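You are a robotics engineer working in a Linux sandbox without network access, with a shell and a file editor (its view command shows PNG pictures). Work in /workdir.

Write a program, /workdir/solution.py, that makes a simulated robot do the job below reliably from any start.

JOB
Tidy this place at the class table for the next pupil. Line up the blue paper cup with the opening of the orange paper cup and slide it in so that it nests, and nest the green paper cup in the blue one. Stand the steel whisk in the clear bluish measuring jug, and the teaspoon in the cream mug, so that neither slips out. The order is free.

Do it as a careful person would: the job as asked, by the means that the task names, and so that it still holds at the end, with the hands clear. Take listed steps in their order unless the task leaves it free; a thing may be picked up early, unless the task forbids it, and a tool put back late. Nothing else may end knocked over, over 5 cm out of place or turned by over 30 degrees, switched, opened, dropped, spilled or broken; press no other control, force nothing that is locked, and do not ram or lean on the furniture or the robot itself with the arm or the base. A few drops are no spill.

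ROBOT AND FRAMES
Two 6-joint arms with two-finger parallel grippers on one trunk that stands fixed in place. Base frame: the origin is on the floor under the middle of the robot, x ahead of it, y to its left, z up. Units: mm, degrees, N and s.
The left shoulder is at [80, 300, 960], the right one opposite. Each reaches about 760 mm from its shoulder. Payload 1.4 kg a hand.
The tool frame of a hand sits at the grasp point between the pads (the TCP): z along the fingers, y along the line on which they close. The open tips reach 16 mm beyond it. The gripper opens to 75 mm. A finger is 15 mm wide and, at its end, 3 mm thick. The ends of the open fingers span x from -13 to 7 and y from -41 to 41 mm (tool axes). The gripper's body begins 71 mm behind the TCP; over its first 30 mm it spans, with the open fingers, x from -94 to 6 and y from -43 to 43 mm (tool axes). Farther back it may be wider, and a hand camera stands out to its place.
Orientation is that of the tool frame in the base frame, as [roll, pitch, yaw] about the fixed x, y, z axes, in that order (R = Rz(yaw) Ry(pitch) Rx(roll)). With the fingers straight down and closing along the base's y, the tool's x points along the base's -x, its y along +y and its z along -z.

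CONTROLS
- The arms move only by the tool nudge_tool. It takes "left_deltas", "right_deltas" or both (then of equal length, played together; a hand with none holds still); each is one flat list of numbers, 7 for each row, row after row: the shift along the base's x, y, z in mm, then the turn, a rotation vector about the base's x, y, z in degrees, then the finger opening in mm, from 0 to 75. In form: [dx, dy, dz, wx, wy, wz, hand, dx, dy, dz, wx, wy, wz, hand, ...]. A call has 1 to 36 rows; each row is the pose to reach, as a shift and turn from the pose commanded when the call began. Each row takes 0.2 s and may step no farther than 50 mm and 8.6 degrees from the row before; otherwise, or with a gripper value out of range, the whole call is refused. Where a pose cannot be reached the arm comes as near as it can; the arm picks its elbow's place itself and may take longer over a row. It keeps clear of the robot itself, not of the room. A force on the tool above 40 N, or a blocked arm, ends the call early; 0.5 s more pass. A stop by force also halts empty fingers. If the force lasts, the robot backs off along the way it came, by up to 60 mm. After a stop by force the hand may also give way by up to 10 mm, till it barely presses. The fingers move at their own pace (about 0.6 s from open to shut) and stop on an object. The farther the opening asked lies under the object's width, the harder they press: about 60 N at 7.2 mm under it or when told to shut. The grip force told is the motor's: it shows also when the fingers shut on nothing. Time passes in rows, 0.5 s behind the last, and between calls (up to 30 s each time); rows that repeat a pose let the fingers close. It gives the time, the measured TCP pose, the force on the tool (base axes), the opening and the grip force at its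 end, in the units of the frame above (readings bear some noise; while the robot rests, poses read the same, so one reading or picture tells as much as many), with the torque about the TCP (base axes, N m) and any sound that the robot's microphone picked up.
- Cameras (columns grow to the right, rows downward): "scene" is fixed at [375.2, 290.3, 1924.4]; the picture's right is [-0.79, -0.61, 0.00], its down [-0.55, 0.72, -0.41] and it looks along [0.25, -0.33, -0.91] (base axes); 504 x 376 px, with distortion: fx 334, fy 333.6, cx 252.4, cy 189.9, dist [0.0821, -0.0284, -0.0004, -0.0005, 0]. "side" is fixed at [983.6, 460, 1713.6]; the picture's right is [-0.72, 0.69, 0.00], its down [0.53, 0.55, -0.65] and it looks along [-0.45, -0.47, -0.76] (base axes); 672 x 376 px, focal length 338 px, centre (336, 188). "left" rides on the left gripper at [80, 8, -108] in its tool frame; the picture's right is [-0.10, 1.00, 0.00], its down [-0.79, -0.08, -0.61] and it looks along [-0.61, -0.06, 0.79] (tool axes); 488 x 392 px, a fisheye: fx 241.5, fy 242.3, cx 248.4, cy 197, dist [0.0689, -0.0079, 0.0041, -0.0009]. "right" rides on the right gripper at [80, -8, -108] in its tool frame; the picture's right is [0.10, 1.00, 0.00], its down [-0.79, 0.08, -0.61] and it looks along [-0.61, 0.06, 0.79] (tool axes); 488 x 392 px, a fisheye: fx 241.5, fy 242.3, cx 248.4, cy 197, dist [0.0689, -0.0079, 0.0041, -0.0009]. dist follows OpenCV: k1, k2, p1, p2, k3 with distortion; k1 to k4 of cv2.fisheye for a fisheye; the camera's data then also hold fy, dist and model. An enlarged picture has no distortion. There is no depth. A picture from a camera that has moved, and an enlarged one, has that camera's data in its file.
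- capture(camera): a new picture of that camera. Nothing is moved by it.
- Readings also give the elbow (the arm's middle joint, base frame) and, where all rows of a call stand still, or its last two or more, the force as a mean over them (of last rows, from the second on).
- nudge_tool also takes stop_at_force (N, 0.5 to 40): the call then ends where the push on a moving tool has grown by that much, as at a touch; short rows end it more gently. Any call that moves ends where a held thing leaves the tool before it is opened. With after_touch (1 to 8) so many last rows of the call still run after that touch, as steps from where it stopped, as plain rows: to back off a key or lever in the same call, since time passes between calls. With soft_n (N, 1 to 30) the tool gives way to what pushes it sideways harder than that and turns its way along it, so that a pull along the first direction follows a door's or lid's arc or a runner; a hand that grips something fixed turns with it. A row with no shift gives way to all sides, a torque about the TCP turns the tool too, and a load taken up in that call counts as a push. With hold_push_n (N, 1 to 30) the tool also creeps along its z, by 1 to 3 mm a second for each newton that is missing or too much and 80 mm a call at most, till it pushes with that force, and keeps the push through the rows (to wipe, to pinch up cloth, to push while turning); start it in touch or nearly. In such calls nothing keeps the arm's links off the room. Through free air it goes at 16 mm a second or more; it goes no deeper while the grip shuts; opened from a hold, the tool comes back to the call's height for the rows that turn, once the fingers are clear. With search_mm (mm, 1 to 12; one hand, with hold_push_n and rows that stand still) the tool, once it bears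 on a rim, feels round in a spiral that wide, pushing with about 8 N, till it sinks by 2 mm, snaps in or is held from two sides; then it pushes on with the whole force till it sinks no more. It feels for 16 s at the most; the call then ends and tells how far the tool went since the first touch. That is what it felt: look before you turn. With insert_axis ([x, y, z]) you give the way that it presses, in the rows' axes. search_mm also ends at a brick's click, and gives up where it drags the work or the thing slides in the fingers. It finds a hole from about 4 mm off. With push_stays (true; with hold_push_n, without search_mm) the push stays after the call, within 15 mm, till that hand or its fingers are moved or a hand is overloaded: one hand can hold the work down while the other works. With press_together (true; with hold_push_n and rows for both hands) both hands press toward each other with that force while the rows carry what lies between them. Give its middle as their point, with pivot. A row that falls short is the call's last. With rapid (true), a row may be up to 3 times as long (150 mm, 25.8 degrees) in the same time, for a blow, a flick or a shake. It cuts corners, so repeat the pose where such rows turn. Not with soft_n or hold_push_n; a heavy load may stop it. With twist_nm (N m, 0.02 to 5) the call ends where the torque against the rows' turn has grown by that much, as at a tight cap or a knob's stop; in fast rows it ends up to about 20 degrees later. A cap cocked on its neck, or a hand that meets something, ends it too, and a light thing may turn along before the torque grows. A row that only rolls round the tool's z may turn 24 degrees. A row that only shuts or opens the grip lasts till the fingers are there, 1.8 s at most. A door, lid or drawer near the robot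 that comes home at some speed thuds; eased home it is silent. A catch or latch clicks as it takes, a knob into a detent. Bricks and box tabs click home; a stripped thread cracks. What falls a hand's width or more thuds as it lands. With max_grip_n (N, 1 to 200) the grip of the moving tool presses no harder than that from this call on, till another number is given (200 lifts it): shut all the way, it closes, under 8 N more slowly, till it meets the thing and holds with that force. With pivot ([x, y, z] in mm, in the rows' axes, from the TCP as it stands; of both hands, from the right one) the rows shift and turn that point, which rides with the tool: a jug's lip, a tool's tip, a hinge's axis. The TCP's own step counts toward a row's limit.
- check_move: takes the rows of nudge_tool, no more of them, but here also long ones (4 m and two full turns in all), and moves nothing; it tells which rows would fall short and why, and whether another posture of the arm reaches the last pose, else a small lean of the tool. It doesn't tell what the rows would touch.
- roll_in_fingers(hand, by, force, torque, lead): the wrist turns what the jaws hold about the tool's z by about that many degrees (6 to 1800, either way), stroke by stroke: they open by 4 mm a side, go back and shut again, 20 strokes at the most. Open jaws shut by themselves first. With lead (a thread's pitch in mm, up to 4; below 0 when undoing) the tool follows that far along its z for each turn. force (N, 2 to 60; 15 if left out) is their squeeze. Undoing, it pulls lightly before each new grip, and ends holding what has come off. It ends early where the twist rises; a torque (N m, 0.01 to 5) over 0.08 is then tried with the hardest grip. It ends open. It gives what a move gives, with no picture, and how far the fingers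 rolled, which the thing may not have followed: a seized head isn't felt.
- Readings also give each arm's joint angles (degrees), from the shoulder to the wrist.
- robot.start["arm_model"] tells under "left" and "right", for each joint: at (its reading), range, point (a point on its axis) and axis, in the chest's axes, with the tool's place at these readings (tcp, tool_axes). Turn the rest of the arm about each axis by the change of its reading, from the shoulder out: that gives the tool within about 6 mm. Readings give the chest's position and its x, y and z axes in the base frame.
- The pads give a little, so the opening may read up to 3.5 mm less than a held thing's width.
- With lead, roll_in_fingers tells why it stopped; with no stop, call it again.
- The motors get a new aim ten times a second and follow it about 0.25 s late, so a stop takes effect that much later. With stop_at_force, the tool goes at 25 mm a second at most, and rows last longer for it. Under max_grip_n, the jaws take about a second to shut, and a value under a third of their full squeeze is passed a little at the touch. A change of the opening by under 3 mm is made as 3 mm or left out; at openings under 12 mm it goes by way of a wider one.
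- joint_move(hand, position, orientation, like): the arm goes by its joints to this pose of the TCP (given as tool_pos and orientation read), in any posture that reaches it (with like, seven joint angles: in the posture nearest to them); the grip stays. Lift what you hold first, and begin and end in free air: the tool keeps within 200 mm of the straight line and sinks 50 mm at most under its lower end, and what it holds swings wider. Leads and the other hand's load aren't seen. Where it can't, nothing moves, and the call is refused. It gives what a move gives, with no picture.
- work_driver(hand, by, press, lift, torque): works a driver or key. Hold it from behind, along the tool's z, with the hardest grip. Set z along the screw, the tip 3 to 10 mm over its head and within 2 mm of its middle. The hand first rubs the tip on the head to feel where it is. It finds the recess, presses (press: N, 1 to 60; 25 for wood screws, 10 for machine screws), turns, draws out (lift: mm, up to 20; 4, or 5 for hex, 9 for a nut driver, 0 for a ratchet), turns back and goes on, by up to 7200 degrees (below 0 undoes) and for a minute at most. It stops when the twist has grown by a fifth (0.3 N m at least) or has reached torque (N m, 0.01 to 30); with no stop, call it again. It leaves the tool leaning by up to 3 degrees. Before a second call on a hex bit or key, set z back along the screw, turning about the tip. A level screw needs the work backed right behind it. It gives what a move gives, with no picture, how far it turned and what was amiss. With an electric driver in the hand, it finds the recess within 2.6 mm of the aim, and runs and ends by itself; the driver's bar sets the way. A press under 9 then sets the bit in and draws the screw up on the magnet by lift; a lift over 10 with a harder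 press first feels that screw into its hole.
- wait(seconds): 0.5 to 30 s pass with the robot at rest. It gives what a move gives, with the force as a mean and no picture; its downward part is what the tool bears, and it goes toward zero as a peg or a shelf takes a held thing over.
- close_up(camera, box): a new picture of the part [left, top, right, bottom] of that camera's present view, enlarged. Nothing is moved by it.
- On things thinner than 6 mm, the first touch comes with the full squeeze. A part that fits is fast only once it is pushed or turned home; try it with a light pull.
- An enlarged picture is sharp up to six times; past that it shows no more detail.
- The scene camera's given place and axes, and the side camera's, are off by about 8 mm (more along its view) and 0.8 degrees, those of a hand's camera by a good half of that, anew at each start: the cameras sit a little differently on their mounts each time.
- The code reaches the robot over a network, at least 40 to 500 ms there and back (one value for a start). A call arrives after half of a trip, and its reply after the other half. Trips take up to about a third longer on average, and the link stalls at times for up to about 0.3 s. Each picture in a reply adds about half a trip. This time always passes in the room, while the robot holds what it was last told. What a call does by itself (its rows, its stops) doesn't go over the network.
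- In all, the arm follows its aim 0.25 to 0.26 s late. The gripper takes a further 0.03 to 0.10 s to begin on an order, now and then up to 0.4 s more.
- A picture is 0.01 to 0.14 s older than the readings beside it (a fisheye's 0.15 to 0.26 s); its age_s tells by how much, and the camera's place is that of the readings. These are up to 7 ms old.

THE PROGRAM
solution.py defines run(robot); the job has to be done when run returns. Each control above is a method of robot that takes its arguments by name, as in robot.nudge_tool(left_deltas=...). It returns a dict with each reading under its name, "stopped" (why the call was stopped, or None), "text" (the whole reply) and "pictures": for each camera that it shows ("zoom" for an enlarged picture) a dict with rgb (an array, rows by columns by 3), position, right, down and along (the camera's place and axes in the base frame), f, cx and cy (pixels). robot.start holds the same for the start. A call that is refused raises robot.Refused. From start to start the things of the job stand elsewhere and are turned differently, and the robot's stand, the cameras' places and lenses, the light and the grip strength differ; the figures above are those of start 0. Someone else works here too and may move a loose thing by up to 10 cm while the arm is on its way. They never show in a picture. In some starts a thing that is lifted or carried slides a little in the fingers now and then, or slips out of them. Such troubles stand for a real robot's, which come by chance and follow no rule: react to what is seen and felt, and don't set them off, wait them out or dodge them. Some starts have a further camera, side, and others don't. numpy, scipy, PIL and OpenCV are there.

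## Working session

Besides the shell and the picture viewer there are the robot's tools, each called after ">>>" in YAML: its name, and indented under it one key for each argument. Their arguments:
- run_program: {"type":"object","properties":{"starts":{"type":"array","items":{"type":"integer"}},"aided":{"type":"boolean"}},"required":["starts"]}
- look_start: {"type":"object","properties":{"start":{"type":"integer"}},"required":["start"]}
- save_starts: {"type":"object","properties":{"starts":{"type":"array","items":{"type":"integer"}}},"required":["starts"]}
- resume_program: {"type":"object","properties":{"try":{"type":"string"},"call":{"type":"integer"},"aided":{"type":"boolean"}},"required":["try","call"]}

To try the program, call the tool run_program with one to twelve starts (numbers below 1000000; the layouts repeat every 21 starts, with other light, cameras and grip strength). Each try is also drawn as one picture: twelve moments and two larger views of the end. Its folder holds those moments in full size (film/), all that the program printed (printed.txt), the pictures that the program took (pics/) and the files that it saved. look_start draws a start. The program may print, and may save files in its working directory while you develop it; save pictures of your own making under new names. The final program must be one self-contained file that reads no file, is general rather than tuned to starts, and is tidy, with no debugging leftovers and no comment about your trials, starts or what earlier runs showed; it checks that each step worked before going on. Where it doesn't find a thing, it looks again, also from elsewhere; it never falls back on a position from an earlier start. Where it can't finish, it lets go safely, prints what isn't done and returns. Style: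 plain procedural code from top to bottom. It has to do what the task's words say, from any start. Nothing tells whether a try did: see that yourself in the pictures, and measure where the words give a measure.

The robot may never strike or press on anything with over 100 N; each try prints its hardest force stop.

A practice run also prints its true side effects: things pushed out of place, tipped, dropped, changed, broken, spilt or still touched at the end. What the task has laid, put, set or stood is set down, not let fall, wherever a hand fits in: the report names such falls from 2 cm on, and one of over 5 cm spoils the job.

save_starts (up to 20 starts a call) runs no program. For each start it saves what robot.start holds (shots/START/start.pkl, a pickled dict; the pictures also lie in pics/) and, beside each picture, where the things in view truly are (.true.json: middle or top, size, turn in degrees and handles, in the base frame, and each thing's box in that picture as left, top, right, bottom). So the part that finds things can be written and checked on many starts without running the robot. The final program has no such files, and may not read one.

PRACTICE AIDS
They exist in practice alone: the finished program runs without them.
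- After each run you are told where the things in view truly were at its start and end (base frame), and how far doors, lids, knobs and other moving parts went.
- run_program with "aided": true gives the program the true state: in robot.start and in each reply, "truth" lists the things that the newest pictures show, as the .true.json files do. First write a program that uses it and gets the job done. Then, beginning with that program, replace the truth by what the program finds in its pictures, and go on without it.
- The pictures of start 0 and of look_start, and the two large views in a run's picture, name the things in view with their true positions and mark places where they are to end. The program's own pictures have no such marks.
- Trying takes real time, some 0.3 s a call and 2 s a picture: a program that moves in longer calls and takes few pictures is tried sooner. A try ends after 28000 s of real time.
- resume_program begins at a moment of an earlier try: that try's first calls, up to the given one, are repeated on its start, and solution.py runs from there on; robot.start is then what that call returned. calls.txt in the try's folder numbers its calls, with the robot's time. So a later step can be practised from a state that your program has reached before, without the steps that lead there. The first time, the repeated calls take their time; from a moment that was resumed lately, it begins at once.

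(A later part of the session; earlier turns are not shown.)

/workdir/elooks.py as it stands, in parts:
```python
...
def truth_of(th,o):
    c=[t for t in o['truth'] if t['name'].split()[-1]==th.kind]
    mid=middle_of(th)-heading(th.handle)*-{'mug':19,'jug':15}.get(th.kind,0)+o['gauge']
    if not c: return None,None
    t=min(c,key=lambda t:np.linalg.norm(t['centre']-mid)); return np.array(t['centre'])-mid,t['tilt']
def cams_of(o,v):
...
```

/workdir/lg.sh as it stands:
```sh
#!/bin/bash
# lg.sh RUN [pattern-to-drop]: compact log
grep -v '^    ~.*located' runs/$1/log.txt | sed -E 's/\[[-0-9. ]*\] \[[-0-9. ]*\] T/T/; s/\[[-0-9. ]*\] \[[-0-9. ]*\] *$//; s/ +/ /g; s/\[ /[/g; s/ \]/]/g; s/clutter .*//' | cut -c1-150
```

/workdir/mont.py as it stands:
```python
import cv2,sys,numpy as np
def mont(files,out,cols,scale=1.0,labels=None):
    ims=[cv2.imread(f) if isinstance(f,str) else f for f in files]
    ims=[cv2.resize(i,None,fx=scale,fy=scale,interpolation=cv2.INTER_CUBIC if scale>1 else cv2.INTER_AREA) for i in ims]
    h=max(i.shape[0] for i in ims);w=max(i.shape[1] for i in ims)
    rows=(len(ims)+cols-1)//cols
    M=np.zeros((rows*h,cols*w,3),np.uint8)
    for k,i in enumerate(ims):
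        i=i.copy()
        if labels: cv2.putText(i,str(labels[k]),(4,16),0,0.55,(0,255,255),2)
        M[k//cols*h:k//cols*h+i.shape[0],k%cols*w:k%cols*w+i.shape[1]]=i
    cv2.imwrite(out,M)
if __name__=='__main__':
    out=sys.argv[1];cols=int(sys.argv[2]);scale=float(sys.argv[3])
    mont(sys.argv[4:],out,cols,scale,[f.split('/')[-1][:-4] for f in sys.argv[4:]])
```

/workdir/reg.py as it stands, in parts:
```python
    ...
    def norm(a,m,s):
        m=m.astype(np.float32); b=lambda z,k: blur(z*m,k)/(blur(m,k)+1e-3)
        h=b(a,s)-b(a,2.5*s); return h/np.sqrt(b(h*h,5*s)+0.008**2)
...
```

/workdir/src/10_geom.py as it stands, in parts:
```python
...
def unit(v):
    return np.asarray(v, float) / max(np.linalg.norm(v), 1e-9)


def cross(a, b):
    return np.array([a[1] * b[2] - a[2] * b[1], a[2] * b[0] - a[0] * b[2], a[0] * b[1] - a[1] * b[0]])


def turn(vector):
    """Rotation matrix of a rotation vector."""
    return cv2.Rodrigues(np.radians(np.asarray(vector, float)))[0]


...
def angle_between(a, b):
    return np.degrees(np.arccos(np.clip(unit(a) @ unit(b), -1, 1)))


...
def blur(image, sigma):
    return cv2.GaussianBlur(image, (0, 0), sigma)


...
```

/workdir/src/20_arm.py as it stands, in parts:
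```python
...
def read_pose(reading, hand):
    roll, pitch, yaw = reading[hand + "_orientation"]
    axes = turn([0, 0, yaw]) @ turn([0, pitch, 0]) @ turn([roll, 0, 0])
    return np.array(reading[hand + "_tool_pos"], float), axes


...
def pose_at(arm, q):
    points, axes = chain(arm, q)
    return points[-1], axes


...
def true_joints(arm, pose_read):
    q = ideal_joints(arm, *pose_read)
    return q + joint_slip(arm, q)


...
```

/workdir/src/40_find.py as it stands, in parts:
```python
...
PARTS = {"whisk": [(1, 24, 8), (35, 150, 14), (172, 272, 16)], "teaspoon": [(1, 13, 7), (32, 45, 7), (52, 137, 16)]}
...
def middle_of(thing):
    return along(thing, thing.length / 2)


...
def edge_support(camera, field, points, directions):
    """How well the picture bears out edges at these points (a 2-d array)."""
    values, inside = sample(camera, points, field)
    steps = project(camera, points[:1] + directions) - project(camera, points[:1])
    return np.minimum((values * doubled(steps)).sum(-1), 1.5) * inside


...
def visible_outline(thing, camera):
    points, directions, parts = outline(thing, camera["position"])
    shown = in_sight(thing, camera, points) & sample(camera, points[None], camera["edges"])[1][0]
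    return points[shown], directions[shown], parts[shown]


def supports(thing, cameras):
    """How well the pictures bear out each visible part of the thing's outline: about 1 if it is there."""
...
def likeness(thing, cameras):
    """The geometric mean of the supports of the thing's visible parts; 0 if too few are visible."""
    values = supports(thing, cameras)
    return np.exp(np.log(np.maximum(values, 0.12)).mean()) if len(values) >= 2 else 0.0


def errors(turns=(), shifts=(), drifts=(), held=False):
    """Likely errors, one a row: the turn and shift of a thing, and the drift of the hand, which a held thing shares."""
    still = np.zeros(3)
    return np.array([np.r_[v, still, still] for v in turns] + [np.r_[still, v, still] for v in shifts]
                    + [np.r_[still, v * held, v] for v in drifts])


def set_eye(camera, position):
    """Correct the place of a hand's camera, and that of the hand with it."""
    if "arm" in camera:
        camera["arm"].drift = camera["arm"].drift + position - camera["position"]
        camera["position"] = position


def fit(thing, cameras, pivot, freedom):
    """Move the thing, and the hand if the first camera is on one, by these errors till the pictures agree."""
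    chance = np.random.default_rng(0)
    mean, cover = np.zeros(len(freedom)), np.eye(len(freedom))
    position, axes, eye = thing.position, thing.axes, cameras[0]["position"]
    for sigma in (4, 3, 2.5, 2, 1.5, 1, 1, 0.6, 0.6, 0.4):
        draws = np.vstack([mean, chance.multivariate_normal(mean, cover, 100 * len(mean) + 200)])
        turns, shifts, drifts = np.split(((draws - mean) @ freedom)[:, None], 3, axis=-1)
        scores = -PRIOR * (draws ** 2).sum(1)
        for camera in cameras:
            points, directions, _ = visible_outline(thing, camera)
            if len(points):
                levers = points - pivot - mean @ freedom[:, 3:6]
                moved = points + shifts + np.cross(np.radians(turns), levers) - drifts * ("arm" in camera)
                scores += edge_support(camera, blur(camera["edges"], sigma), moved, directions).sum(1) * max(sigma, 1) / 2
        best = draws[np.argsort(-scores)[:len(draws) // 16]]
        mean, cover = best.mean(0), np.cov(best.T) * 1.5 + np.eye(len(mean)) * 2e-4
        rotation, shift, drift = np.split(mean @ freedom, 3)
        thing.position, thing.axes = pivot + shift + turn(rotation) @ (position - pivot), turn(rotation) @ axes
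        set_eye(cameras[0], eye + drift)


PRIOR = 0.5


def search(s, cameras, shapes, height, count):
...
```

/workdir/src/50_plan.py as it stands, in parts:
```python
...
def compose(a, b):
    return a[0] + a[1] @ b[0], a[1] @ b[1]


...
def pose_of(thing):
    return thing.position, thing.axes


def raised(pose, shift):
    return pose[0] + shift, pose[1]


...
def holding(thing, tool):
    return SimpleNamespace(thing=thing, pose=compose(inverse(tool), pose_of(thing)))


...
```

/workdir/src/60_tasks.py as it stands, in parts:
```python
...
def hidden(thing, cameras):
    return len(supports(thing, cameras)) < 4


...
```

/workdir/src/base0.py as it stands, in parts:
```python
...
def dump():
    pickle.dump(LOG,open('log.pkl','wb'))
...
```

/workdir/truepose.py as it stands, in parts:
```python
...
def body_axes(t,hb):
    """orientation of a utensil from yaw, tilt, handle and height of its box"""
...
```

```bash
cd /workdir && export OMP_NUM_THREADS=1; cat > addtool2.py <<'E'
from elooks import *
from truepose import body_axes
for f in sorted(glob.glob('v/looks/*.pkl')):
    L=pickle.load(open(f,'rb')); run=L[0]['run']
    C=pickle.load(open(f'runs/{run}/calls.pkl','rb')); s=pickle.load(open(f'runs/{run}/state2.pkl','rb')); prev=None
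    for o in L:
        th=o['cams'][0]['things'][o['name']]; arm=s.arms[o['hand']]; o['first']=None; o['tip']=None
        if o['tag'].startswith('held'):
            k=next(k for k in range(o['call'],0,-1) if 'max_grip_n' in C[k][1])
            if o['call']-k<=5:
                tool=pose_at(arm,true_joints(arm,read_pose(C[k][2],o['hand']))); o['first']=holding(prev['cams'][0]['things'][o['name']],tool).pose
            t=next((t for t in o['truth'] if t['name']==o['name']),None)
            if t:
                R,cost=body_axes(t,np.array([-19.2,0,-.3] if th.kind=='teaspoon' else [-80,0,-13.]))
                o['tip']=t['centre']+R@([70,0,5] if th.kind=='teaspoon' else [144,0,3])-o['gauge']; o['R']=R; o['cost']=cost
        prev=o
    pickle.dump(L,open(f,'wb'))
E
python3 addtool2.py
python3 - <<'E'
p='src/40_find.py'; t=open(p).read()
t=t.replace('''PRIOR = 0.5

''','''PRIOR = 1.5


def fit_on_table(thing, cameras):
    drift = np.eye(3) * DRIFT[thing.kind] * ("arm" in cameras[0])
    fit(thing, cameras, middle_of(thing), errors([UP * 4] * (thing.kind in PARTS), np.eye(3)[:2] * 3, drift))


def fit_in_hand(thing, cameras, tool, play):
    """Fit a held thing, which may have swung and slid between the pads, and sits askew by play times the usual."""
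    (x, y, z), pinch = tool[1].T, tool[0] + tool[1][:, 2] * 12
    expected, eye, fits = pose_of(thing), cameras[0]["position"], []
    freedom = errors([y * 4, x * play, z * play], [x * 2, y * play, z * play], np.eye(3) * V.get('hd', 2), held=True)
    for swing, slide in [(0, 0)] + list(product((-30, -20, -10, 0, 10, 20, 30), (-8, 0, 8))):
        thing.position, thing.axes = compose((pinch + x * slide, turn(y * swing)), raised(expected, -pinch))
        set_eye(cameras[0], eye)
        fit(thing, cameras, pinch, freedom)
        change = angle_between(thing.axes[:, 2], expected[1][:, 2]) / V.get('pa', 100) + abs(slide) / V.get('ps', 100)
        fits.append((likeness(thing, cameras) - change, pose_of(thing), cameras[0]["position"]))
        if fits[0][0] > V.get('ok', 0.85) or hidden(thing, cameras):
            break
    _, (thing.position, thing.axes), eye = max(fits, key=first_of)
    set_eye(cameras[0], eye)
    return len(fits)


V = {}
DRIFT = {"cup": 2.5, "mug": 2.5, "jug": 2.5, "whisk": 2, "teaspoon": 2}

''')
open(p,'w').write(t)
E
cat > eheld.py <<'E'
import elooks; from elooks import *
def chain_run(kind,v):
    elooks.V.clear(); elooks.V.update(v); elooks.PRIOR=v.get('prior',1.5); rows=[]
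    for f in sorted(glob.glob('v/looks/*.pkl')):
        L=pickle.load(open(f,'rb')); pose=None
        for o in L:
            if not(o['tag'].startswith('held') and o['name'].endswith(kind)): continue
            things,cams=cams_of(o,v); th=things[o['name']]; tool=o['tool']; first=o['first'] is not None
            if first: pose=o['first']
            th.position,th.axes=exp=compose(tool,pose)
            low=not first and th.position[2]<935
            if low and kind=='teaspoon': continue
            n=fit_in_hand(th,cams,tool,v.get('p1',1.5) if first else v.get('p2',.7)); d=cams[0]['arm'].drift
            pose=holding(th,raised(tool,d)).pose
            e=o['tip']-th.position if o['tip'] is not None else truth_of(th,o)[0]
            if e is None: continue
            rows.append(dict(id=f"{o['run'][:3]}_{o['run'][9:]}:{o['call']}",first=first,low=low,e=e,L=likeness(th,cams),n=n,d=d,w=o['width'],ch=angle_between(th.axes[:,2],exp[1][:,2]),
                             e0=o['tip']-exp[0] if o['tip'] is not None else e,dt=angle_between(th.axes[:,2],UP)-(truth_of(th,o)[1] or 0)))
    return rows
if __name__=='__main__':
  for spec in sys.argv[2:]:
    v=eval(f'dict({spec})'); R=chain_run(sys.argv[1],v); out=[spec]
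    for nm,sel in (('first',lambda r:r['first']),('hover',lambda r:not r['first'] and not r['low']),('low',lambda r:r['low'])):
        E=np.array([r['e'] for r in R if sel(r)])
        if len(E): out+=[nm,len(E),np.percentile(np.linalg.norm(E,axis=1),[50,80,100])]
    if sys.argv[1]=='cup': out+=['tilt',np.percentile([abs(r['dt']) for r in R],[50,90,100])]
    print(*out,flush=True)
    for r in R:
        if 'bad' in v and np.linalg.norm(r['e'])>v['bad']: print(' ',r['id'],'F' if r['first'] else 'L' if r['low'] else 'H','e',r['e'],'e0',r['e0'],f"ch{r['ch']:.0f} L{r['L']:.2f} n{r['n']} w{r['w']}",'d',r['d'])
E
(python3 eheld.py teaspoon "bad=5" > v/e1.txt) & python3 eheld.py whisk "bad=8" > v/e2.txt; wait; cat v/e1.txt v/e2.txt | sed -E 's/ +/ /g; s/\[ /[/g; s/ \]/]/g'
```

```text
bad=5 first 30 [4.6 7.9 17.6] hover 15 [4.3 5.5 28.1]
 017_1:189 F e [3.9 -1.7 -4.9] e0 [5.7 0.7 -2.6] ch2 L1.02 n1 w6.1 d [0.5 1.4 -0.3]
 017_1:224 F e [4.7 -2.8 -5.1] e0 [5.1 -4.5 -2.6] ch2 L1.16 n1 w6.7 d [-0. -0. 0.]
 020_12:156 F e [-3.3 4.7 -5.4] e0 [-2.8 4.2 -7.2] ch1 L0.92 n1 w5.9 d [0. -0.1 -0.1]
 020_12:185 F e [3.4 1.4 -7.3] e0 [3.9 1.9 -5.8] ch1 L1.01 n1 w5.9 d [-0.7 0.1 0.1]
 020_12:209 F e [4.2 1.4 -5.9] e0 [4.3 2.4 -5.7] ch0 L1.01 n1 w6.3 d [-0.5 0.3 0.1]
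 020_12:366 F e [4.6 0.2 -8.4] e0 [8.1 -0.6 -5.8] ch2 L0.99 n1 w6.3 d [1.5 -0.6 -0.5]
 020_12:390 F e [4.3 -0.3 -8.4] e0 [8.4 -1.3 -5.9] ch2 L1.15 n1 w6.3 d [0.8 -0.3 -0.1]
 020_12:419 F e [1. 2.2 -5.8] e0 [7.1 3.3 -5.8] ch2 L1.04 n1 w6.6 d [1. 0.7 -0.1]
 020_12:426 H e [-2.1 12. -6.8] e0 [0.7 4.1 -6.6] ch5 L0.99 n1 w6.6 d [-1.7 -1.3 -0.2]
 020_19:314 F e [-1.9 -1.8 -6.9] e0 [-3.8 -0.9 -3.3] ch3 L0.81 n22 w5.6 d [1.5 0.1 0.1]
 020_19:346 F e [1.5 0.7 -6.9] e0 [-2.9 0.8 -3.2] ch3 L1.20 n1 w6.2 d [0. -0. -0.]
 020_19:377 F e [1.3 0.8 -5.1] e0 [-0.6 -1.5 -3.1] ch2 L1.06 n1 w6.2 d [0. 0. -0.]
 020_4:200 H e [4.8 0.4 -1.7] e0 [2.6 3. -2.1] ch0 L0.81 n22 w6.1 d [-1.7 2.3 -0.5]
 020_9:167 H e [-6.3 0.8 2.4] e0 [-3.4 2.6 2.] ch2 L1.13 n1 w6.4 d [0.7 2.5 -0.1]
 021_12:177 F e [-8.8 10.9 -1.4] e0 [-7.6 8.6 2.1] ch2 L0.79 n22 w1.8 d [-0. 0.1 -0.]
 021_12:206 F e [10. 2.2 -0.] e0 [7.5 2.7 -2.3] ch2 L1.02 n1 w6.3 d [-0.8 0.5 -0.1]
 021_16:160 F e [-3.3 -4.9 16.6] e0 [-1.3 -5.5 -1.2] ch11 L0.98 n22 w6.4 d [0. -0. -0.]
 021_16:168 H e [-17.9 20.6 -6.6] e0 [-9.4 17.4 -3.7] ch4 L0.49 n22 w1.7 d [2.4 -1. 0.7]
 021_23:289 H e [3.6 2.6 2.7] e0 [4.7 1.6 1.8] ch1 L1.02 n1 w6.4 d [-0.2 -0.4 -0.]
bad=8 first 16 [5. 11.4 15.4] hover 13 [3.5 5.4 31.4] low 13 [5.1 6.2 17.2]
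 017_5:307 F e [2.8 -1.2 11.9] e0 [0.9 -0.7 -0.7] ch3 L1.08 n1 w19.4 d [0. 1.8 -0.9]
 020_12:262 F e [0.2 2.6 -8.7] e0 [-0.9 3.6 -5.3] ch1 L0.89 n1 w19.6 d [-0.4 -0.5 0.2]
 020_12:293 F e [-4.2 7.9 -7.2] e0 [-4.6 7.4 -5.] ch1 L1.05 n1 w19.6 d [-0.3 0.1 -0.1]
 020_12:318 F e [-3.4 7.2 -8.2] e0 [-4.3 6.2 -5.7] ch1 L1.05 n1 w19.6 d [-1. -0.1 0.2]
 021_12:246 F e [-2.4 6.8 -8.4] e0 [-2.9 5.2 -0.] ch2 L0.92 n1 w19.6 d [-1.6 -1.2 0.4]
 021_12:276 F e [-11.5 10.2 -1.4] e0 [-7.2 8.7 -0.1] ch0 L1.05 n1 w19.6 d [0.5 -0.6 0.1]
 021_12:283 H e [30.7 4.5 5.1] e0 [-5.7 -1.4 2.3] ch9 L0.81 n22 w19.6 d [-3.2 0.1 -0.6]
 021_12:292 L e [14.4 0.7 9.3] e0 [24.6 5. 10.5] ch3 L0.84 n22 w19.6 d [-2. 1.7 -1.1]
 021_36:157 F e [7.8 -5.2 -1.6] e0 [7.6 -5.2 -1.4] ch0 L1.11 n1 w19.5 d [-0.3 -0.8 0.2]
 021_40:320 H e [-4.8 -6.8 -1.8] e0 [10.9 -5.5 -1.2] ch4 L0.91 n1 w19.4 d [0.4 0.8 -0.3]
```

```bash
cd /workdir && export OMP_NUM_THREADS=1; python3 - <<'E'
import pickle,glob
for f in glob.glob('v/looks/*.pkl'):
    L=pickle.load(open(f,'rb')); g=L[0]['gauge'].copy()
    if g[2]:
        for o in L:
            o['gauge']=g*[1,1,0]
            if o['tip'] is not None: o['tip']=o['tip']+[0,0,g[2]]
        pickle.dump(L,open(f,'wb'))
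p='src/40_find.py'; t=open(p).read()
old=t[t.index('def fit_in_hand'):t.index('V = {}')]
new='''def fit_in_hand(thing, cameras, tool, play):
    """Fit a held thing, which may have swung and slid between the pads, and sits askew by about play."""
    (x, y, z), pinch = tool[1].T, tool[0] + tool[1][:, 2] * 12
    expected, eye, fits = pose_of(thing), cameras[0]["position"], []
    freedom = errors([y * V.get('sw', 4), x * play, z * play], [x * 2, y * play, z * play], np.eye(3) * V.get('hd', 2), held=True)
    for swing, slide in [(0, 0)] + list(product((-30, -20, -10, 0, 10, 20, 30), (-8, 0, 8))):
        thing.position, thing.axes = compose((pinch + x * slide, turn(y * swing)), raised(expected, -pinch))
        set_eye(cameras[0], eye)
        fit(thing, cameras, pinch, freedom)
        merit = likeness(thing, cameras) - 0.15 * hidden(thing, cameras) - abs(swing) / 200 if fits else V.get('bar', 0.85)
        fits.append((merit, pose_of(thing), cameras[0]["position"]))
        if len(fits) == 1 and likeness(thing, cameras) > V.get('ok', 0.76):
            break
    _, (thing.position, thing.axes), eye = max(fits, key=first_of)
    set_eye(cameras[0], eye)
    return len(fits)


'''
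t=t.replace(old,new); open(p,'w').write(t)
E
(python3 eheld.py teaspoon "bad=8" "prior=3" "p1=1,p2=0.4,prior=3" "p1=1,p2=.4,hd=1.2" > v/e1.txt) & (python3 eheld.py whisk "bad=9" "prior=3" "p1=1,p2=0.4,prior=3" > v/e2.txt; python3 eheld.py cup "bad=5" "prior=3" "p1=2.5,p2=1.2" >> v/e2.txt); wait; cat v/e1.txt v/e2.txt | sed -E 's/ +/ /g; s/\[ /[/g; s/ \]/]/g'
```

```text
bad=8 first 30 [4.3 5.9 20.7] hover 15 [4.8 7.2 14.5]
 017_5:270 H e [5.7 6.2 1.2] e0 [4.3 6.3 0.5] ch1 L0.79 n1 w6.7 d [0.1 0. -0.]
 020_12:233 F e [-1.7 5.5 -19.9] e0 [2. 3.9 -24.8] ch3 L0.86 n1 w6.3 d [1.7 -0.4 -0.1]
 020_12:426 H e [-2.1 12. -1.8] e0 [0.7 4.1 -1.6] ch5 L0.99 n1 w6.6 d [-1.7 -1.3 -0.2]
 021_12:177 F e [-8.8 10.9 -1.4] e0 [-7.6 8.6 2.1] ch2 L0.79 n1 w1.8 d [-0. 0.1 -0.]
 021_12:206 F e [10. 2.2 -0.] e0 [7.5 2.7 -2.3] ch2 L1.02 n1 w6.3 d [-0.8 0.5 -0.1]
 021_16:168 H e [4.1 12. -7.] e0 [3. 11.4 -5.5] ch1 L0.42 n22 w1.7 d [0.2 -1. 0.4]
prior=3 first 30 [4.3 5.8 22.7] hover 15 [4.6 6.9 14.]
p1=1,p2=0.4,prior=3 first 30 [4.5 8.1 15.1] hover 15 [4.2 7.2 12.1]
p1=1,p2=.4,hd=1.2 first 30 [5.4 6.8 24.1] hover 15 [4.7 6.4 14.5]
bad=9 first 16 [4.5 9.5 15.4] hover 13 [3.7 5.1 13.5] low 13 [5.1 5.8 8.2]
 017_5:307 F e [2.8 -1.2 11.9] e0 [0.9 -0.7 -0.7] ch3 L1.08 n1 w19.4 d [0. 1.8 -0.9]
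 020_12:293 F e [-4.2 7.9 -2.2] e0 [-4.6 7.4 0.] ch1 L1.05 n1 w19.6 d [-0.3 0.1 -0.1]
 021_12:246 F e [-2.4 6.8 -8.4] e0 [-2.9 5.2 -0.] ch2 L0.92 n1 w19.6 d [-1.6 -1.2 0.4]
 021_12:276 F e [-11.5 10.2 -1.4] e0 [-7.2 8.7 -0.1] ch0 L1.05 n1 w19.6 d [0.5 -0.6 0.1]
 021_12:283 H e [-13. -3.3 1.3] e0 [-5.7 -1.4 2.3] ch2 L0.62 n22 w19.6 d [0.6 1.4 -0.6]
 021_36:157 F e [7.8 -5.2 -1.6] e0 [7.6 -5.2 -1.4] ch0 L1.11 n1 w19.5 d [-0.3 -0.8 0.2]
prior=3 first 16 [4.7 9.4 15.6] hover 13 [4.4 5.6 12.8] low 13 [5. 6.4 10.]
p1=1,p2=0.4,prior=3 first 16 [5. 9.3 15.1] hover 13 [4.6 5.6 13.4] low 13 [4.9 6.1 12.5]
bad=5 first 38 [1.3 2.5 27.4] hover 59 [1.7 2.8 29.1] low 22 [1.6 2.3 26.5] tilt [0.6 2.3 9.6]
 020_4:119 F e [20.9 -16.3 -6.9] e0 [20.9 -16.3 -6.9] ch2 L0.31 n22 w2.1 d [-0.3 -0.4 -0.]
 020_4:125 H e [21.9 -16.9 -8.8] e0 [21.9 -16.9 -8.8] ch0 L0.29 n22 w2.1 d [0.1 0.7 -0.]
 020_4:131 L e [22.2 -11.3 -9.] e0 [22.2 -11.3 -9.] ch1 L0.47 n22 w2.1 d [0.3 0.6 -0.1]
 021_12:128 F e [6.8 2.3 -24.6] e0 [6.8 2.3 -24.6] ch1 L0.84 n1 w1.8 d [1.4 -1.4 -0.3]
 021_12:134 H e [6.1 -2.7 -24.4] e0 [6.1 -2.7 -24.4] ch2 L0.73 n22 w1.8 d [1.9 -0.8 -0.]
 021_12:146 L e [3.1 -2.3 -18.7] e0 [3.1 -2.3 -18.7] ch3 L0.93 n22 w1.8 d [4.6 -1.3 0.8]
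 021_16:288 H e [9. -5.3 -10.6] e0 [9. -5.3 -10.6] ch1 L1.02 n22 w2.6 d [0.1 4.2 -1.1]
 021_16:296 H e [6.5 -4.5 -17.4] e0 [6.5 -4.5 -17.4] ch1 L1.00 n1 w2.6 d [-0.1 2.9 -0.8]
prior=3 first 38 [1.4 2.6 27.3] hover 59 [1.8 2.9 28.5] low 22 [1.8 2.4 27.1] tilt [0.7 3. 12.8]
p1=2.5,p2=1.2 first 38 [1.4 2.4 20.2] hover 59 [1.6 2.6 20.9] low 22 [1.6 2.2 18.8] tilt [0.5 1.3 12.5]
```

```bash
cd /workdir && export OMP_NUM_THREADS=1; ./lg.sh 021_start12 | grep -E ' c(12[0-9]|13[0-9]|14[0-9]) '; ./lg.sh 020_start4 | grep -E ' c(11[0-9]|12[0-9]|13[0-9]) '; python3 mont.py v/a.jpg 2 0.75 $(ls runs/021_start12/look*held*.jpg | sed -n '4,6p') $(ls runs/020_start4/look*held*.jpg | sed -n '4p')
```

```text
 [9] c122 located cup mv [0.4 -0.3 0.] 0.0d L1.04 T[5 -6 0] z902 t0/0
 c123 t198 err [0.4 0.4 -1.9] 0.6 F [-0.5 0.4 2.] w 40.2 0.1 
 c124 t201 err [-0.1 -0.2 -4.2] 0.4 F [-1.1 -0.3 1.5] w 7.3 16.9 closed
 [10] c128 held cup mv [2.1 -0.5 -9.6] 6.4d L1.17 T[13 -8 -14] z909 t5/6
 [11] c134 held cup mv [4.2 -1.3 -2.9] 4.2d L0.89 T[8 -10 -10] z1007 t10/4
 [12] c139 located cup mv [0.5 0.3 0.] 0.0d L0.77 T[2 -8 0] z902 t0/0
 c143 t228 err [2.4 -0.3 -0.3] 0.7 F [4.5 -0.8 1.8] w 1.8 17.9 
 [13] c146 heldX cup mv [-0.5 -1.2 -13.7] 2.0d L1.13 T[8 -10 5] z938 t8/2
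 [14] c146 located cup mv [7.2 -4.5 0.] 0.0d L1.22 T[7 -9 2] z904 t6/0
 c110 t185 err [-0.2 -0.2 0.4] 0.2 F [-7.7 2. -1.4] w 39.9 0.0 
 [10] c113 located cup mv [0.3 -0.2 0.] 0.0d L1.11 T[7 2 0] z902 t0/0
 c114 t189 err [0.1 0.4 -0.6] 0.2 F [-0.4 0.6 2.1] w 39.9 0.0 
 c115 t193 err [1.3 0.3 0.3] 0.6 F [-1.5 0.7 0.5] w 10.1 13.8 closed
 [11] c119 heldX cup mv [16.3 -17.3 -11.] 4.9d L1.26 T[9 0 2] z915 t6/4
 [12] c125 held cup mv [2.9 -1.7 1.6] 2.1d L0.99 T[6 0 0] z1045 t1/1
 [13] c125 located cup mv [4.4 -0.8 -0.] 0.0d L1.50 T[6 1 4] z936 t1/1
 c128 t213 err [0.2 0.1 -1.2] 0.1 F [0. 0.8 1.7] w 2.1 15.3 
 [14] c131 held cup mv [-0.7 -0.7 -0.4] 0.4d L1.23 T[6 0 2] z977 t0/0
 [15] c131 located cup mv [1.4 0.5 -0.] 0.0d L0.84 T[5 0 4] z936 t1/1
 [16] c137 inside cup mv [-1.1 -0.2 1.4] 1.7d L1.18 T[8 -1 1] z968 t0/2
```

View /workdir/v/a.jpg

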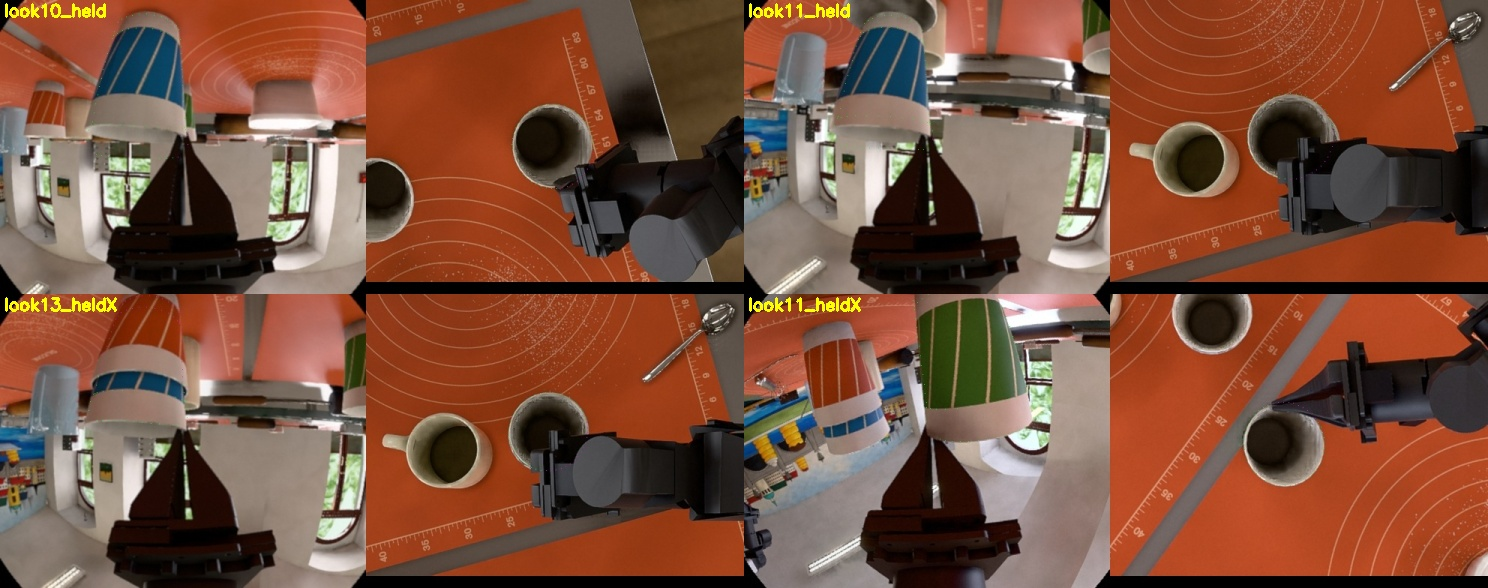

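```bash
cd /workdir && export OMP_NUM_THREADS=1; python3 - <<'E'
p='src/40_find.py'; t=open(p).read()
old=t[t.index('def fit_in_hand'):t.index('V = {}')]
new='''def slipped_poses(thing, camera, pinch, y):
    """For each swing of a held thing about the pinch, the slide between the pads that the picture bears out best."""
    across = unit(cross(y, thing.axes[:, 2]))
    slides = np.array([cross(across, y) * a + across * b
                       for a, b in product(range(-26, 27, 2), range(-24, 25, 3) if thing.kind == "cup" else (-2, 0, 2))])
    start, edges, found = pose_of(thing), blur(camera["edges"], 2.5), []
    for swing in range(-36, 37, 6):
        thing.position, thing.axes = swung = compose((pinch, turn(y * swing)), raised(start, -pinch))
        points, directions, _ = visible_outline(thing, camera)
        if len(points):
            found.append(raised(swung, slides[edge_support(camera, edges, points + slides[:, None], directions).sum(1).argmax()]))
    thing.position, thing.axes = start
    return found


def fit_in_hand(thing, cameras, tool, play):
    """Fit a held thing that sits askew by about play; a slip is believed only where it shows clearly."""
    (x, y, z), pinch = tool[1].T, tool[0] + tool[1][:, 2] * 12
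    freedom = errors([y * V.get('sw', 4), x * play, z * play], [x * 2, y * play, z * play], np.eye(3) * V.get('hd', 2), held=True)
    eye, fits = cameras[0]["position"], []
    for thing.position, thing.axes in [pose_of(thing)] + slipped_poses(thing, cameras[0], pinch, y):
        set_eye(cameras[0], eye)
        fit(thing, cameras, pinch, freedom)
        merit = likeness(thing, cameras)
        merit = merit * (not hidden(thing, cameras)) if fits else max(merit, V.get('bar', 0.7)) + V.get('margin', 0.2)
        fits.append((merit, pose_of(thing), cameras[0]["position"]))
        if fits[0][0] > 1.3:
            break
    _, (thing.position, thing.axes), eye = max(fits, key=first_of)
    set_eye(cameras[0], eye)
    return len(fits) * (1 if max(fits, key=first_of) is fits[0] else -1)


'''
t=t.replace(old,new); open(p,'w').write(t)
E
(python3 eheld.py teaspoon "bad=7.5,p2=.6" > v/e1.txt; python3 eheld.py whisk "bad=9,p2=.6" >> v/e1.txt) & (python3 eheld.py cup "bad=4,p1=2,p2=1"  > v/e2.txt); wait; cat v/e1.txt v/e2.txt | sed -E 's/ +/ /g; s/\[ /[/g; s/ \]/]/g'
```

```text
bad=7.5,p2=.6 first 30 [4.3 6.2 36.7] hover 15 [4.8 9.2 25.5]
 017_5:270 H e [5.7 6.2 1.2] e0 [4.3 6.3 0.5] ch1 L0.79 n14 w6.7 d [0.1 0. -0.1]
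 020_12:426 H e [-2.2 11.9 -1.7] e0 [0.7 4.1 -1.6] ch5 L0.99 n14 w6.6 d [-1.8 -1.4 -0.3]
 020_9:161 F e [-13.7 -3.1 33.9] e0 [-2.5 0.6 0.] ch23 L1.23 n-14 w6.4 d [-0.1 0.1 -0.]
 020_9:167 H e [-21. 11.8 3.4] e0 [-31.2 22. 1.8] ch11 L1.05 n-14 w6.4 d [1.4 2.7 0.4]
 021_12:177 F e [-8.8 10.9 -1.4] e0 [-7.6 8.6 2.1] ch2 L0.79 n14 w1.8 d [-0. 0.1 -0.]
 021_12:206 F e [10. 2.2 -0.] e0 [7.5 2.7 -2.3] ch2 L1.02 n14 w6.3 d [-0.8 0.5 -0.1]
 021_16:160 F e [-2.6 -4.6 13.5] e0 [-1.3 -5.5 -1.2] ch8 L1.04 n-14 w6.4 d [-0. -0. 0.]
 021_16:168 H e [-18.2 17. -5.5] e0 [-6.7 15.9 -3.6] ch5 L0.56 n14 w1.7 d [3.5 1.2 0.]
bad=9,p2=.6 first 16 [4.9 12.3 134.3] hover 13 [4. 5.1 23.8] low 13 [5. 5.8 22.]
 017_5:307 F e [2.8 -1.2 11.9] e0 [0.9 -0.7 -0.7] ch3 L1.08 n14 w19.4 d [0. 1.8 -0.9]
 020_12:262 F e [27.2 43.6 -124.] e0 [-0.9 3.6 -0.3] ch35 L1.20 n-14 w19.6 d [0.1 -0.2 0.1]
 020_12:293 F e [-4.2 7.9 -2.2] e0 [-4.6 7.4 0.] ch1 L1.05 n14 w19.6 d [-0.3 0.1 -0.1]
 021_12:246 F e [25.6 42.3 -120.8] e0 [-2.9 5.2 -0.] ch35 L1.24 n-14 w19.6 d [-0. 0.2 -0.1]
 021_12:276 F e [-11.5 10.2 -1.4] e0 [-7.2 8.7 -0.1] ch0 L1.05 n14 w19.6 d [0.5 -0.6 0.1]
 021_12:283 H e [23.5 2.2 3.2] e0 [-5.7 -1.4 2.3] ch7 L1.11 n-14 w19.6 d [-3. 1.7 -1.2]
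 021_12:292 L e [19.3 2.9 10.3] e0 [18. 4.1 7.1] ch0 L0.95 n-14 w19.6 d [-1.6 1.4 -0.8]
 021_36:157 F e [7.8 -5.2 -1.6] e0 [7.6 -5.2 -1.4] ch0 L1.11 n1 w19.5 d [-0.3 -0.8 0.2]
bad=4,p1=2,p2=1 first 38 [1.4 2.2 3.7] hover 59 [1.7 2.6 4.4] low 22 [1.6 2.6 19.2] tilt [0.6 1.6 5.]
 017_5:566 L e [2.1 6.4 -18.] e0 [2.1 6.4 -18.] ch6 L1.36 n-14 w7.2 d [-0.5 -1.5 0.5]
 021_12:326 H e [-3.5 1.1 -1.7] e0 [-3.5 1.1 -1.7] ch4 L1.33 n1 w7.0 d [1.7 -0.5 0.3]
 021_12:352 H e [-3.3 1.1 -2.8] e0 [-3.3 1.1 -2.8] ch0 L1.14 n1 w5.9 d [2.1 0.3 0.2]
 021_40:369 L e [-0.1 -2. 4.2] e0 [-0.1 -2. 4.2] ch1 L1.19 n1 w6.5 d [0. 1.2 0.1]
```

```bash
cd /workdir && export OMP_NUM_THREADS=1; python3 - <<'E'
p='src/40_find.py'; t=open(p).read()
old=t[t.index('        merit = likeness(thing, cameras)\n'):t.index('V = {}')]
new='''        fits.append((supports(thing, cameras).sum(), pose_of(thing), cameras[0]["position"], likeness(thing, cameras), len(supports(thing, cameras)), total))
    best = max(fits, key=lambda f: f[5]); V['info'] = [np.round(fits[0][3:], 2).tolist(), np.round(best[3:], 2).tolist(), round(np.linalg.norm(best[1][0] - fits[0][1][0]))]
    best = best if best[5] > fits[0][5] + V.get('margin', 12) else fits[0]
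    (thing.position, thing.axes), eye = best[1:3]
    set_eye(cameras[0], eye)
    return len(fits) * (1 if best is fits[0] else -1)


'''
t=t.replace(old,new).replace("        fit(thing, cameras, pinch, freedom)\n        fits","        total = fit(thing, cameras, pinch, freedom)\n        fits")
t=t.replace("        set_eye(cameras[0], eye + drift)\n","        set_eye(cameras[0], eye + drift)\n    return scores.max() * 2\n").replace("range(-26, 27, 2)","range(-26, 7, 2)")
open(p,'w').write(t)
p='eheld.py'; t=open(p).read()
t=t.replace("rows.append(dict(","rows.append(dict(info=elooks.V.get('info'),").replace("if 'bad' in v and np.linalg.norm(r['e'])>v['bad']:","if 'bad' in v and (np.linalg.norm(r['e'])>v['bad'] or r['info'][2]>6 and r['info'][1][2]>r['info'][0][2]+3):").replace(",'d',r['d'])",",r['info'])")
open(p,'w').write(t)
E
(python3 eheld.py teaspoon "bad=12,p2=.6" > v/e1.txt; python3 eheld.py whisk "bad=14,p2=.6" >> v/e1.txt) & (python3 eheld.py cup "bad=5,p1=2,p2=1"  > v/e2.txt); wait; cat v/e1.txt v/e2.txt | sed -E 's/ +/ /g; s/\[ /[/g; s/ \]/]/g'
```

```text
bad=12,p2=.6 first 30 [4.3 5.9 53.4] hover 15 [4.8 7.1 83.8]
 017_5:264 F e [-0.3 1.8 -0.9] e0 [0.3 5.2 -1.3] ch2 L0.99 n14 w6.7 [[0.99, 10.0, 46.04], [0.96, 10.0, 55.13], 11]
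 020_12:156 F e [-3.3 4.7 -0.4] e0 [-2.8 4.2 -2.2] ch1 L0.92 n14 w5.9 [[0.92, 6.0, 22.81], [1.01, 6.0, 26.82], 15]
 020_12:233 F e [-0.7 5. 25.8] e0 [2. 3.9 -24.8] ch36 L1.12 n-14 w6.3 [[0.86, 8.0, 31.79], [1.12, 8.0, 45.92], 46]
 020_12:366 F e [4.6 0.2 -3.4] e0 [8.1 -0.6 -0.8] ch2 L0.99 n14 w6.3 [[0.99, 10.0, 41.14], [1.07, 10.0, 44.57], 28]
 020_12:426 H e [-2.2 11.9 -1.7] e0 [0.7 4.1 -1.6] ch5 L0.99 n14 w6.6 [[0.99, 11.0, 41.93], [0.98, 11.0, 46.45], 0]
 020_19:377 F e [1.3 0.8 -4.1] e0 [-0.6 -1.5 -2.1] ch2 L1.06 n14 w6.2 [[1.06, 6.0, 28.42], [0.93, 6.0, 33.11], 13]
 021_12:177 F e [-8.8 10.9 -1.4] e0 [-7.6 8.6 2.1] ch2 L0.79 n14 w1.8 [[0.79, 6.0, 19.11], [0.93, 7.0, 29.05], 20]
 021_12:206 F e [10. 2.2 -0.] e0 [7.5 2.7 -2.3] ch2 L1.02 n14 w6.3 [[1.02, 7.0, 33.66], [1.01, 8.0, 38.17], 23]
 021_12:213 H e [-3.2 -3. 0.8] e0 [-3.5 0.8 -0.3] ch0 L0.81 n14 w6.3 [[0.81, 11.0, 24.96], [0.79, 11.0, 34.54], 18]
 021_16:160 F e [-0.3 -2.1 -53.3] e0 [-1.3 -5.5 -1.2] ch37 L0.62 n-14 w6.4 [[0.83, 6.0, 18.53], [0.62, 6.0, 31.07], 56]
 021_16:168 H e [81. -21.3 1.7] e0 [55.1 -9.3 -7.9] ch8 L0.63 n-14 w1.7 [[0.5, 10.0, 27.74], [0.63, 8.0, 41.91], 30]
 021_24:113 F e [1. -0.5 0.] e0 [3.6 -0.5 -1.8] ch1 L1.03 n14 w5.9 [[1.03, 6.0, 26.94], [1.13, 6.0, 32.28], 10]
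bad=14,p2=.6 first 16 [4.5 9.5 15.4] hover 13 [4. 5.1 13.4] low 13 [5. 5.8 8.1]
 020_8:235 F e [-0.6 -3.2 1.8] e0 [0.4 -0.9 -1.2] ch1 L1.14 n14 w19.6 [[1.14, 8.0, 55.51], [1.11, 9.0, 60.45], 8]
 021_12:276 F e [-11.5 10.2 -1.4] e0 [-7.2 8.7 -0.1] ch0 L1.05 n14 w19.6 [[1.05, 8.0, 69.65], [1.05, 8.0, 69.7], 4]
 021_12:283 H e [-12.9 -3.3 1.4] e0 [-5.7 -1.4 2.3] ch2 L0.62 n14 w19.6 [[0.62, 8.0, 55.07], [1.11, 8.0, 61.37], 37]
bad=5,p1=2,p2=1 first 38 [1.3 2.5 3.7] hover 59 [1.5 2.5 11.] low 22 [1.7 2.3 4.1] tilt [0.5 1.2 7.7]
 017_1:117 F e [0.7 -0.6 -0.3] e0 [0.7 -0.6 -0.3] ch12 L1.25 n-14 w6.1 [[0.69, 10.0, 38.14], [1.25, 9.0, 119.16], 12]
 017_5:566 L e [-1. 0.5 1.3] e0 [-1. 0.5 1.3] ch0 L1.06 n14 w7.2 [[1.06, 6.0, 61.8], [1.36, 6.0, 68.41], 25]
 020_12:125 L e [-0.8 0.7 0.2] e0 [-0.8 0.7 0.2] ch1 L1.05 n14 w7.0 [[1.05, 6.0, 60.76], [1.08, 8.0, 71.43], 11]
 020_4:119 F e [0.4 -0.3 0.2] e0 [0.4 -0.3 0.2] ch6 L1.28 n-14 w2.1 [[0.3, 8.0, 7.58], [1.28, 8.0, 113.02], 21]
 020_9:85 L e [-0.5 0.1 2.] e0 [-0.5 0.1 2.] ch1 L1.23 n14 w6.8 [[1.23, 8.0, 82.89], [0.77, 14.0, 93.52], 20]
 021_12:128 F e [-0.4 2.3 -2.5] e0 [-0.4 2.3 -2.5] ch5 L1.30 n-14 w1.8 [[0.92, 9.0, 69.54], [1.3, 12.0, 161.33], 18]
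 021_16:90 L e [1. 0.6 -0.1] e0 [1. 0.6 -0.1] ch1 L1.21 n14 w6.1 [[1.21, 9.0, 102.53], [0.98, 11.0, 106.2], 29]
 021_16:267 H e [-6.6 5.3 6.9] e0 [-6.6 5.3 6.9] ch17 L0.60 n-14 w5.2 [[1.19, 7.0, 57.78], [0.6, 11.0, 101.25], 19]
 021_16:296 H e [5.1 -1.7 2.9] e0 [5.1 -1.7 2.9] ch11 L1.08 n-14 w2.6 [[1.21, 13.0, 111.0], [1.08, 16.0, 143.23], 14]
```

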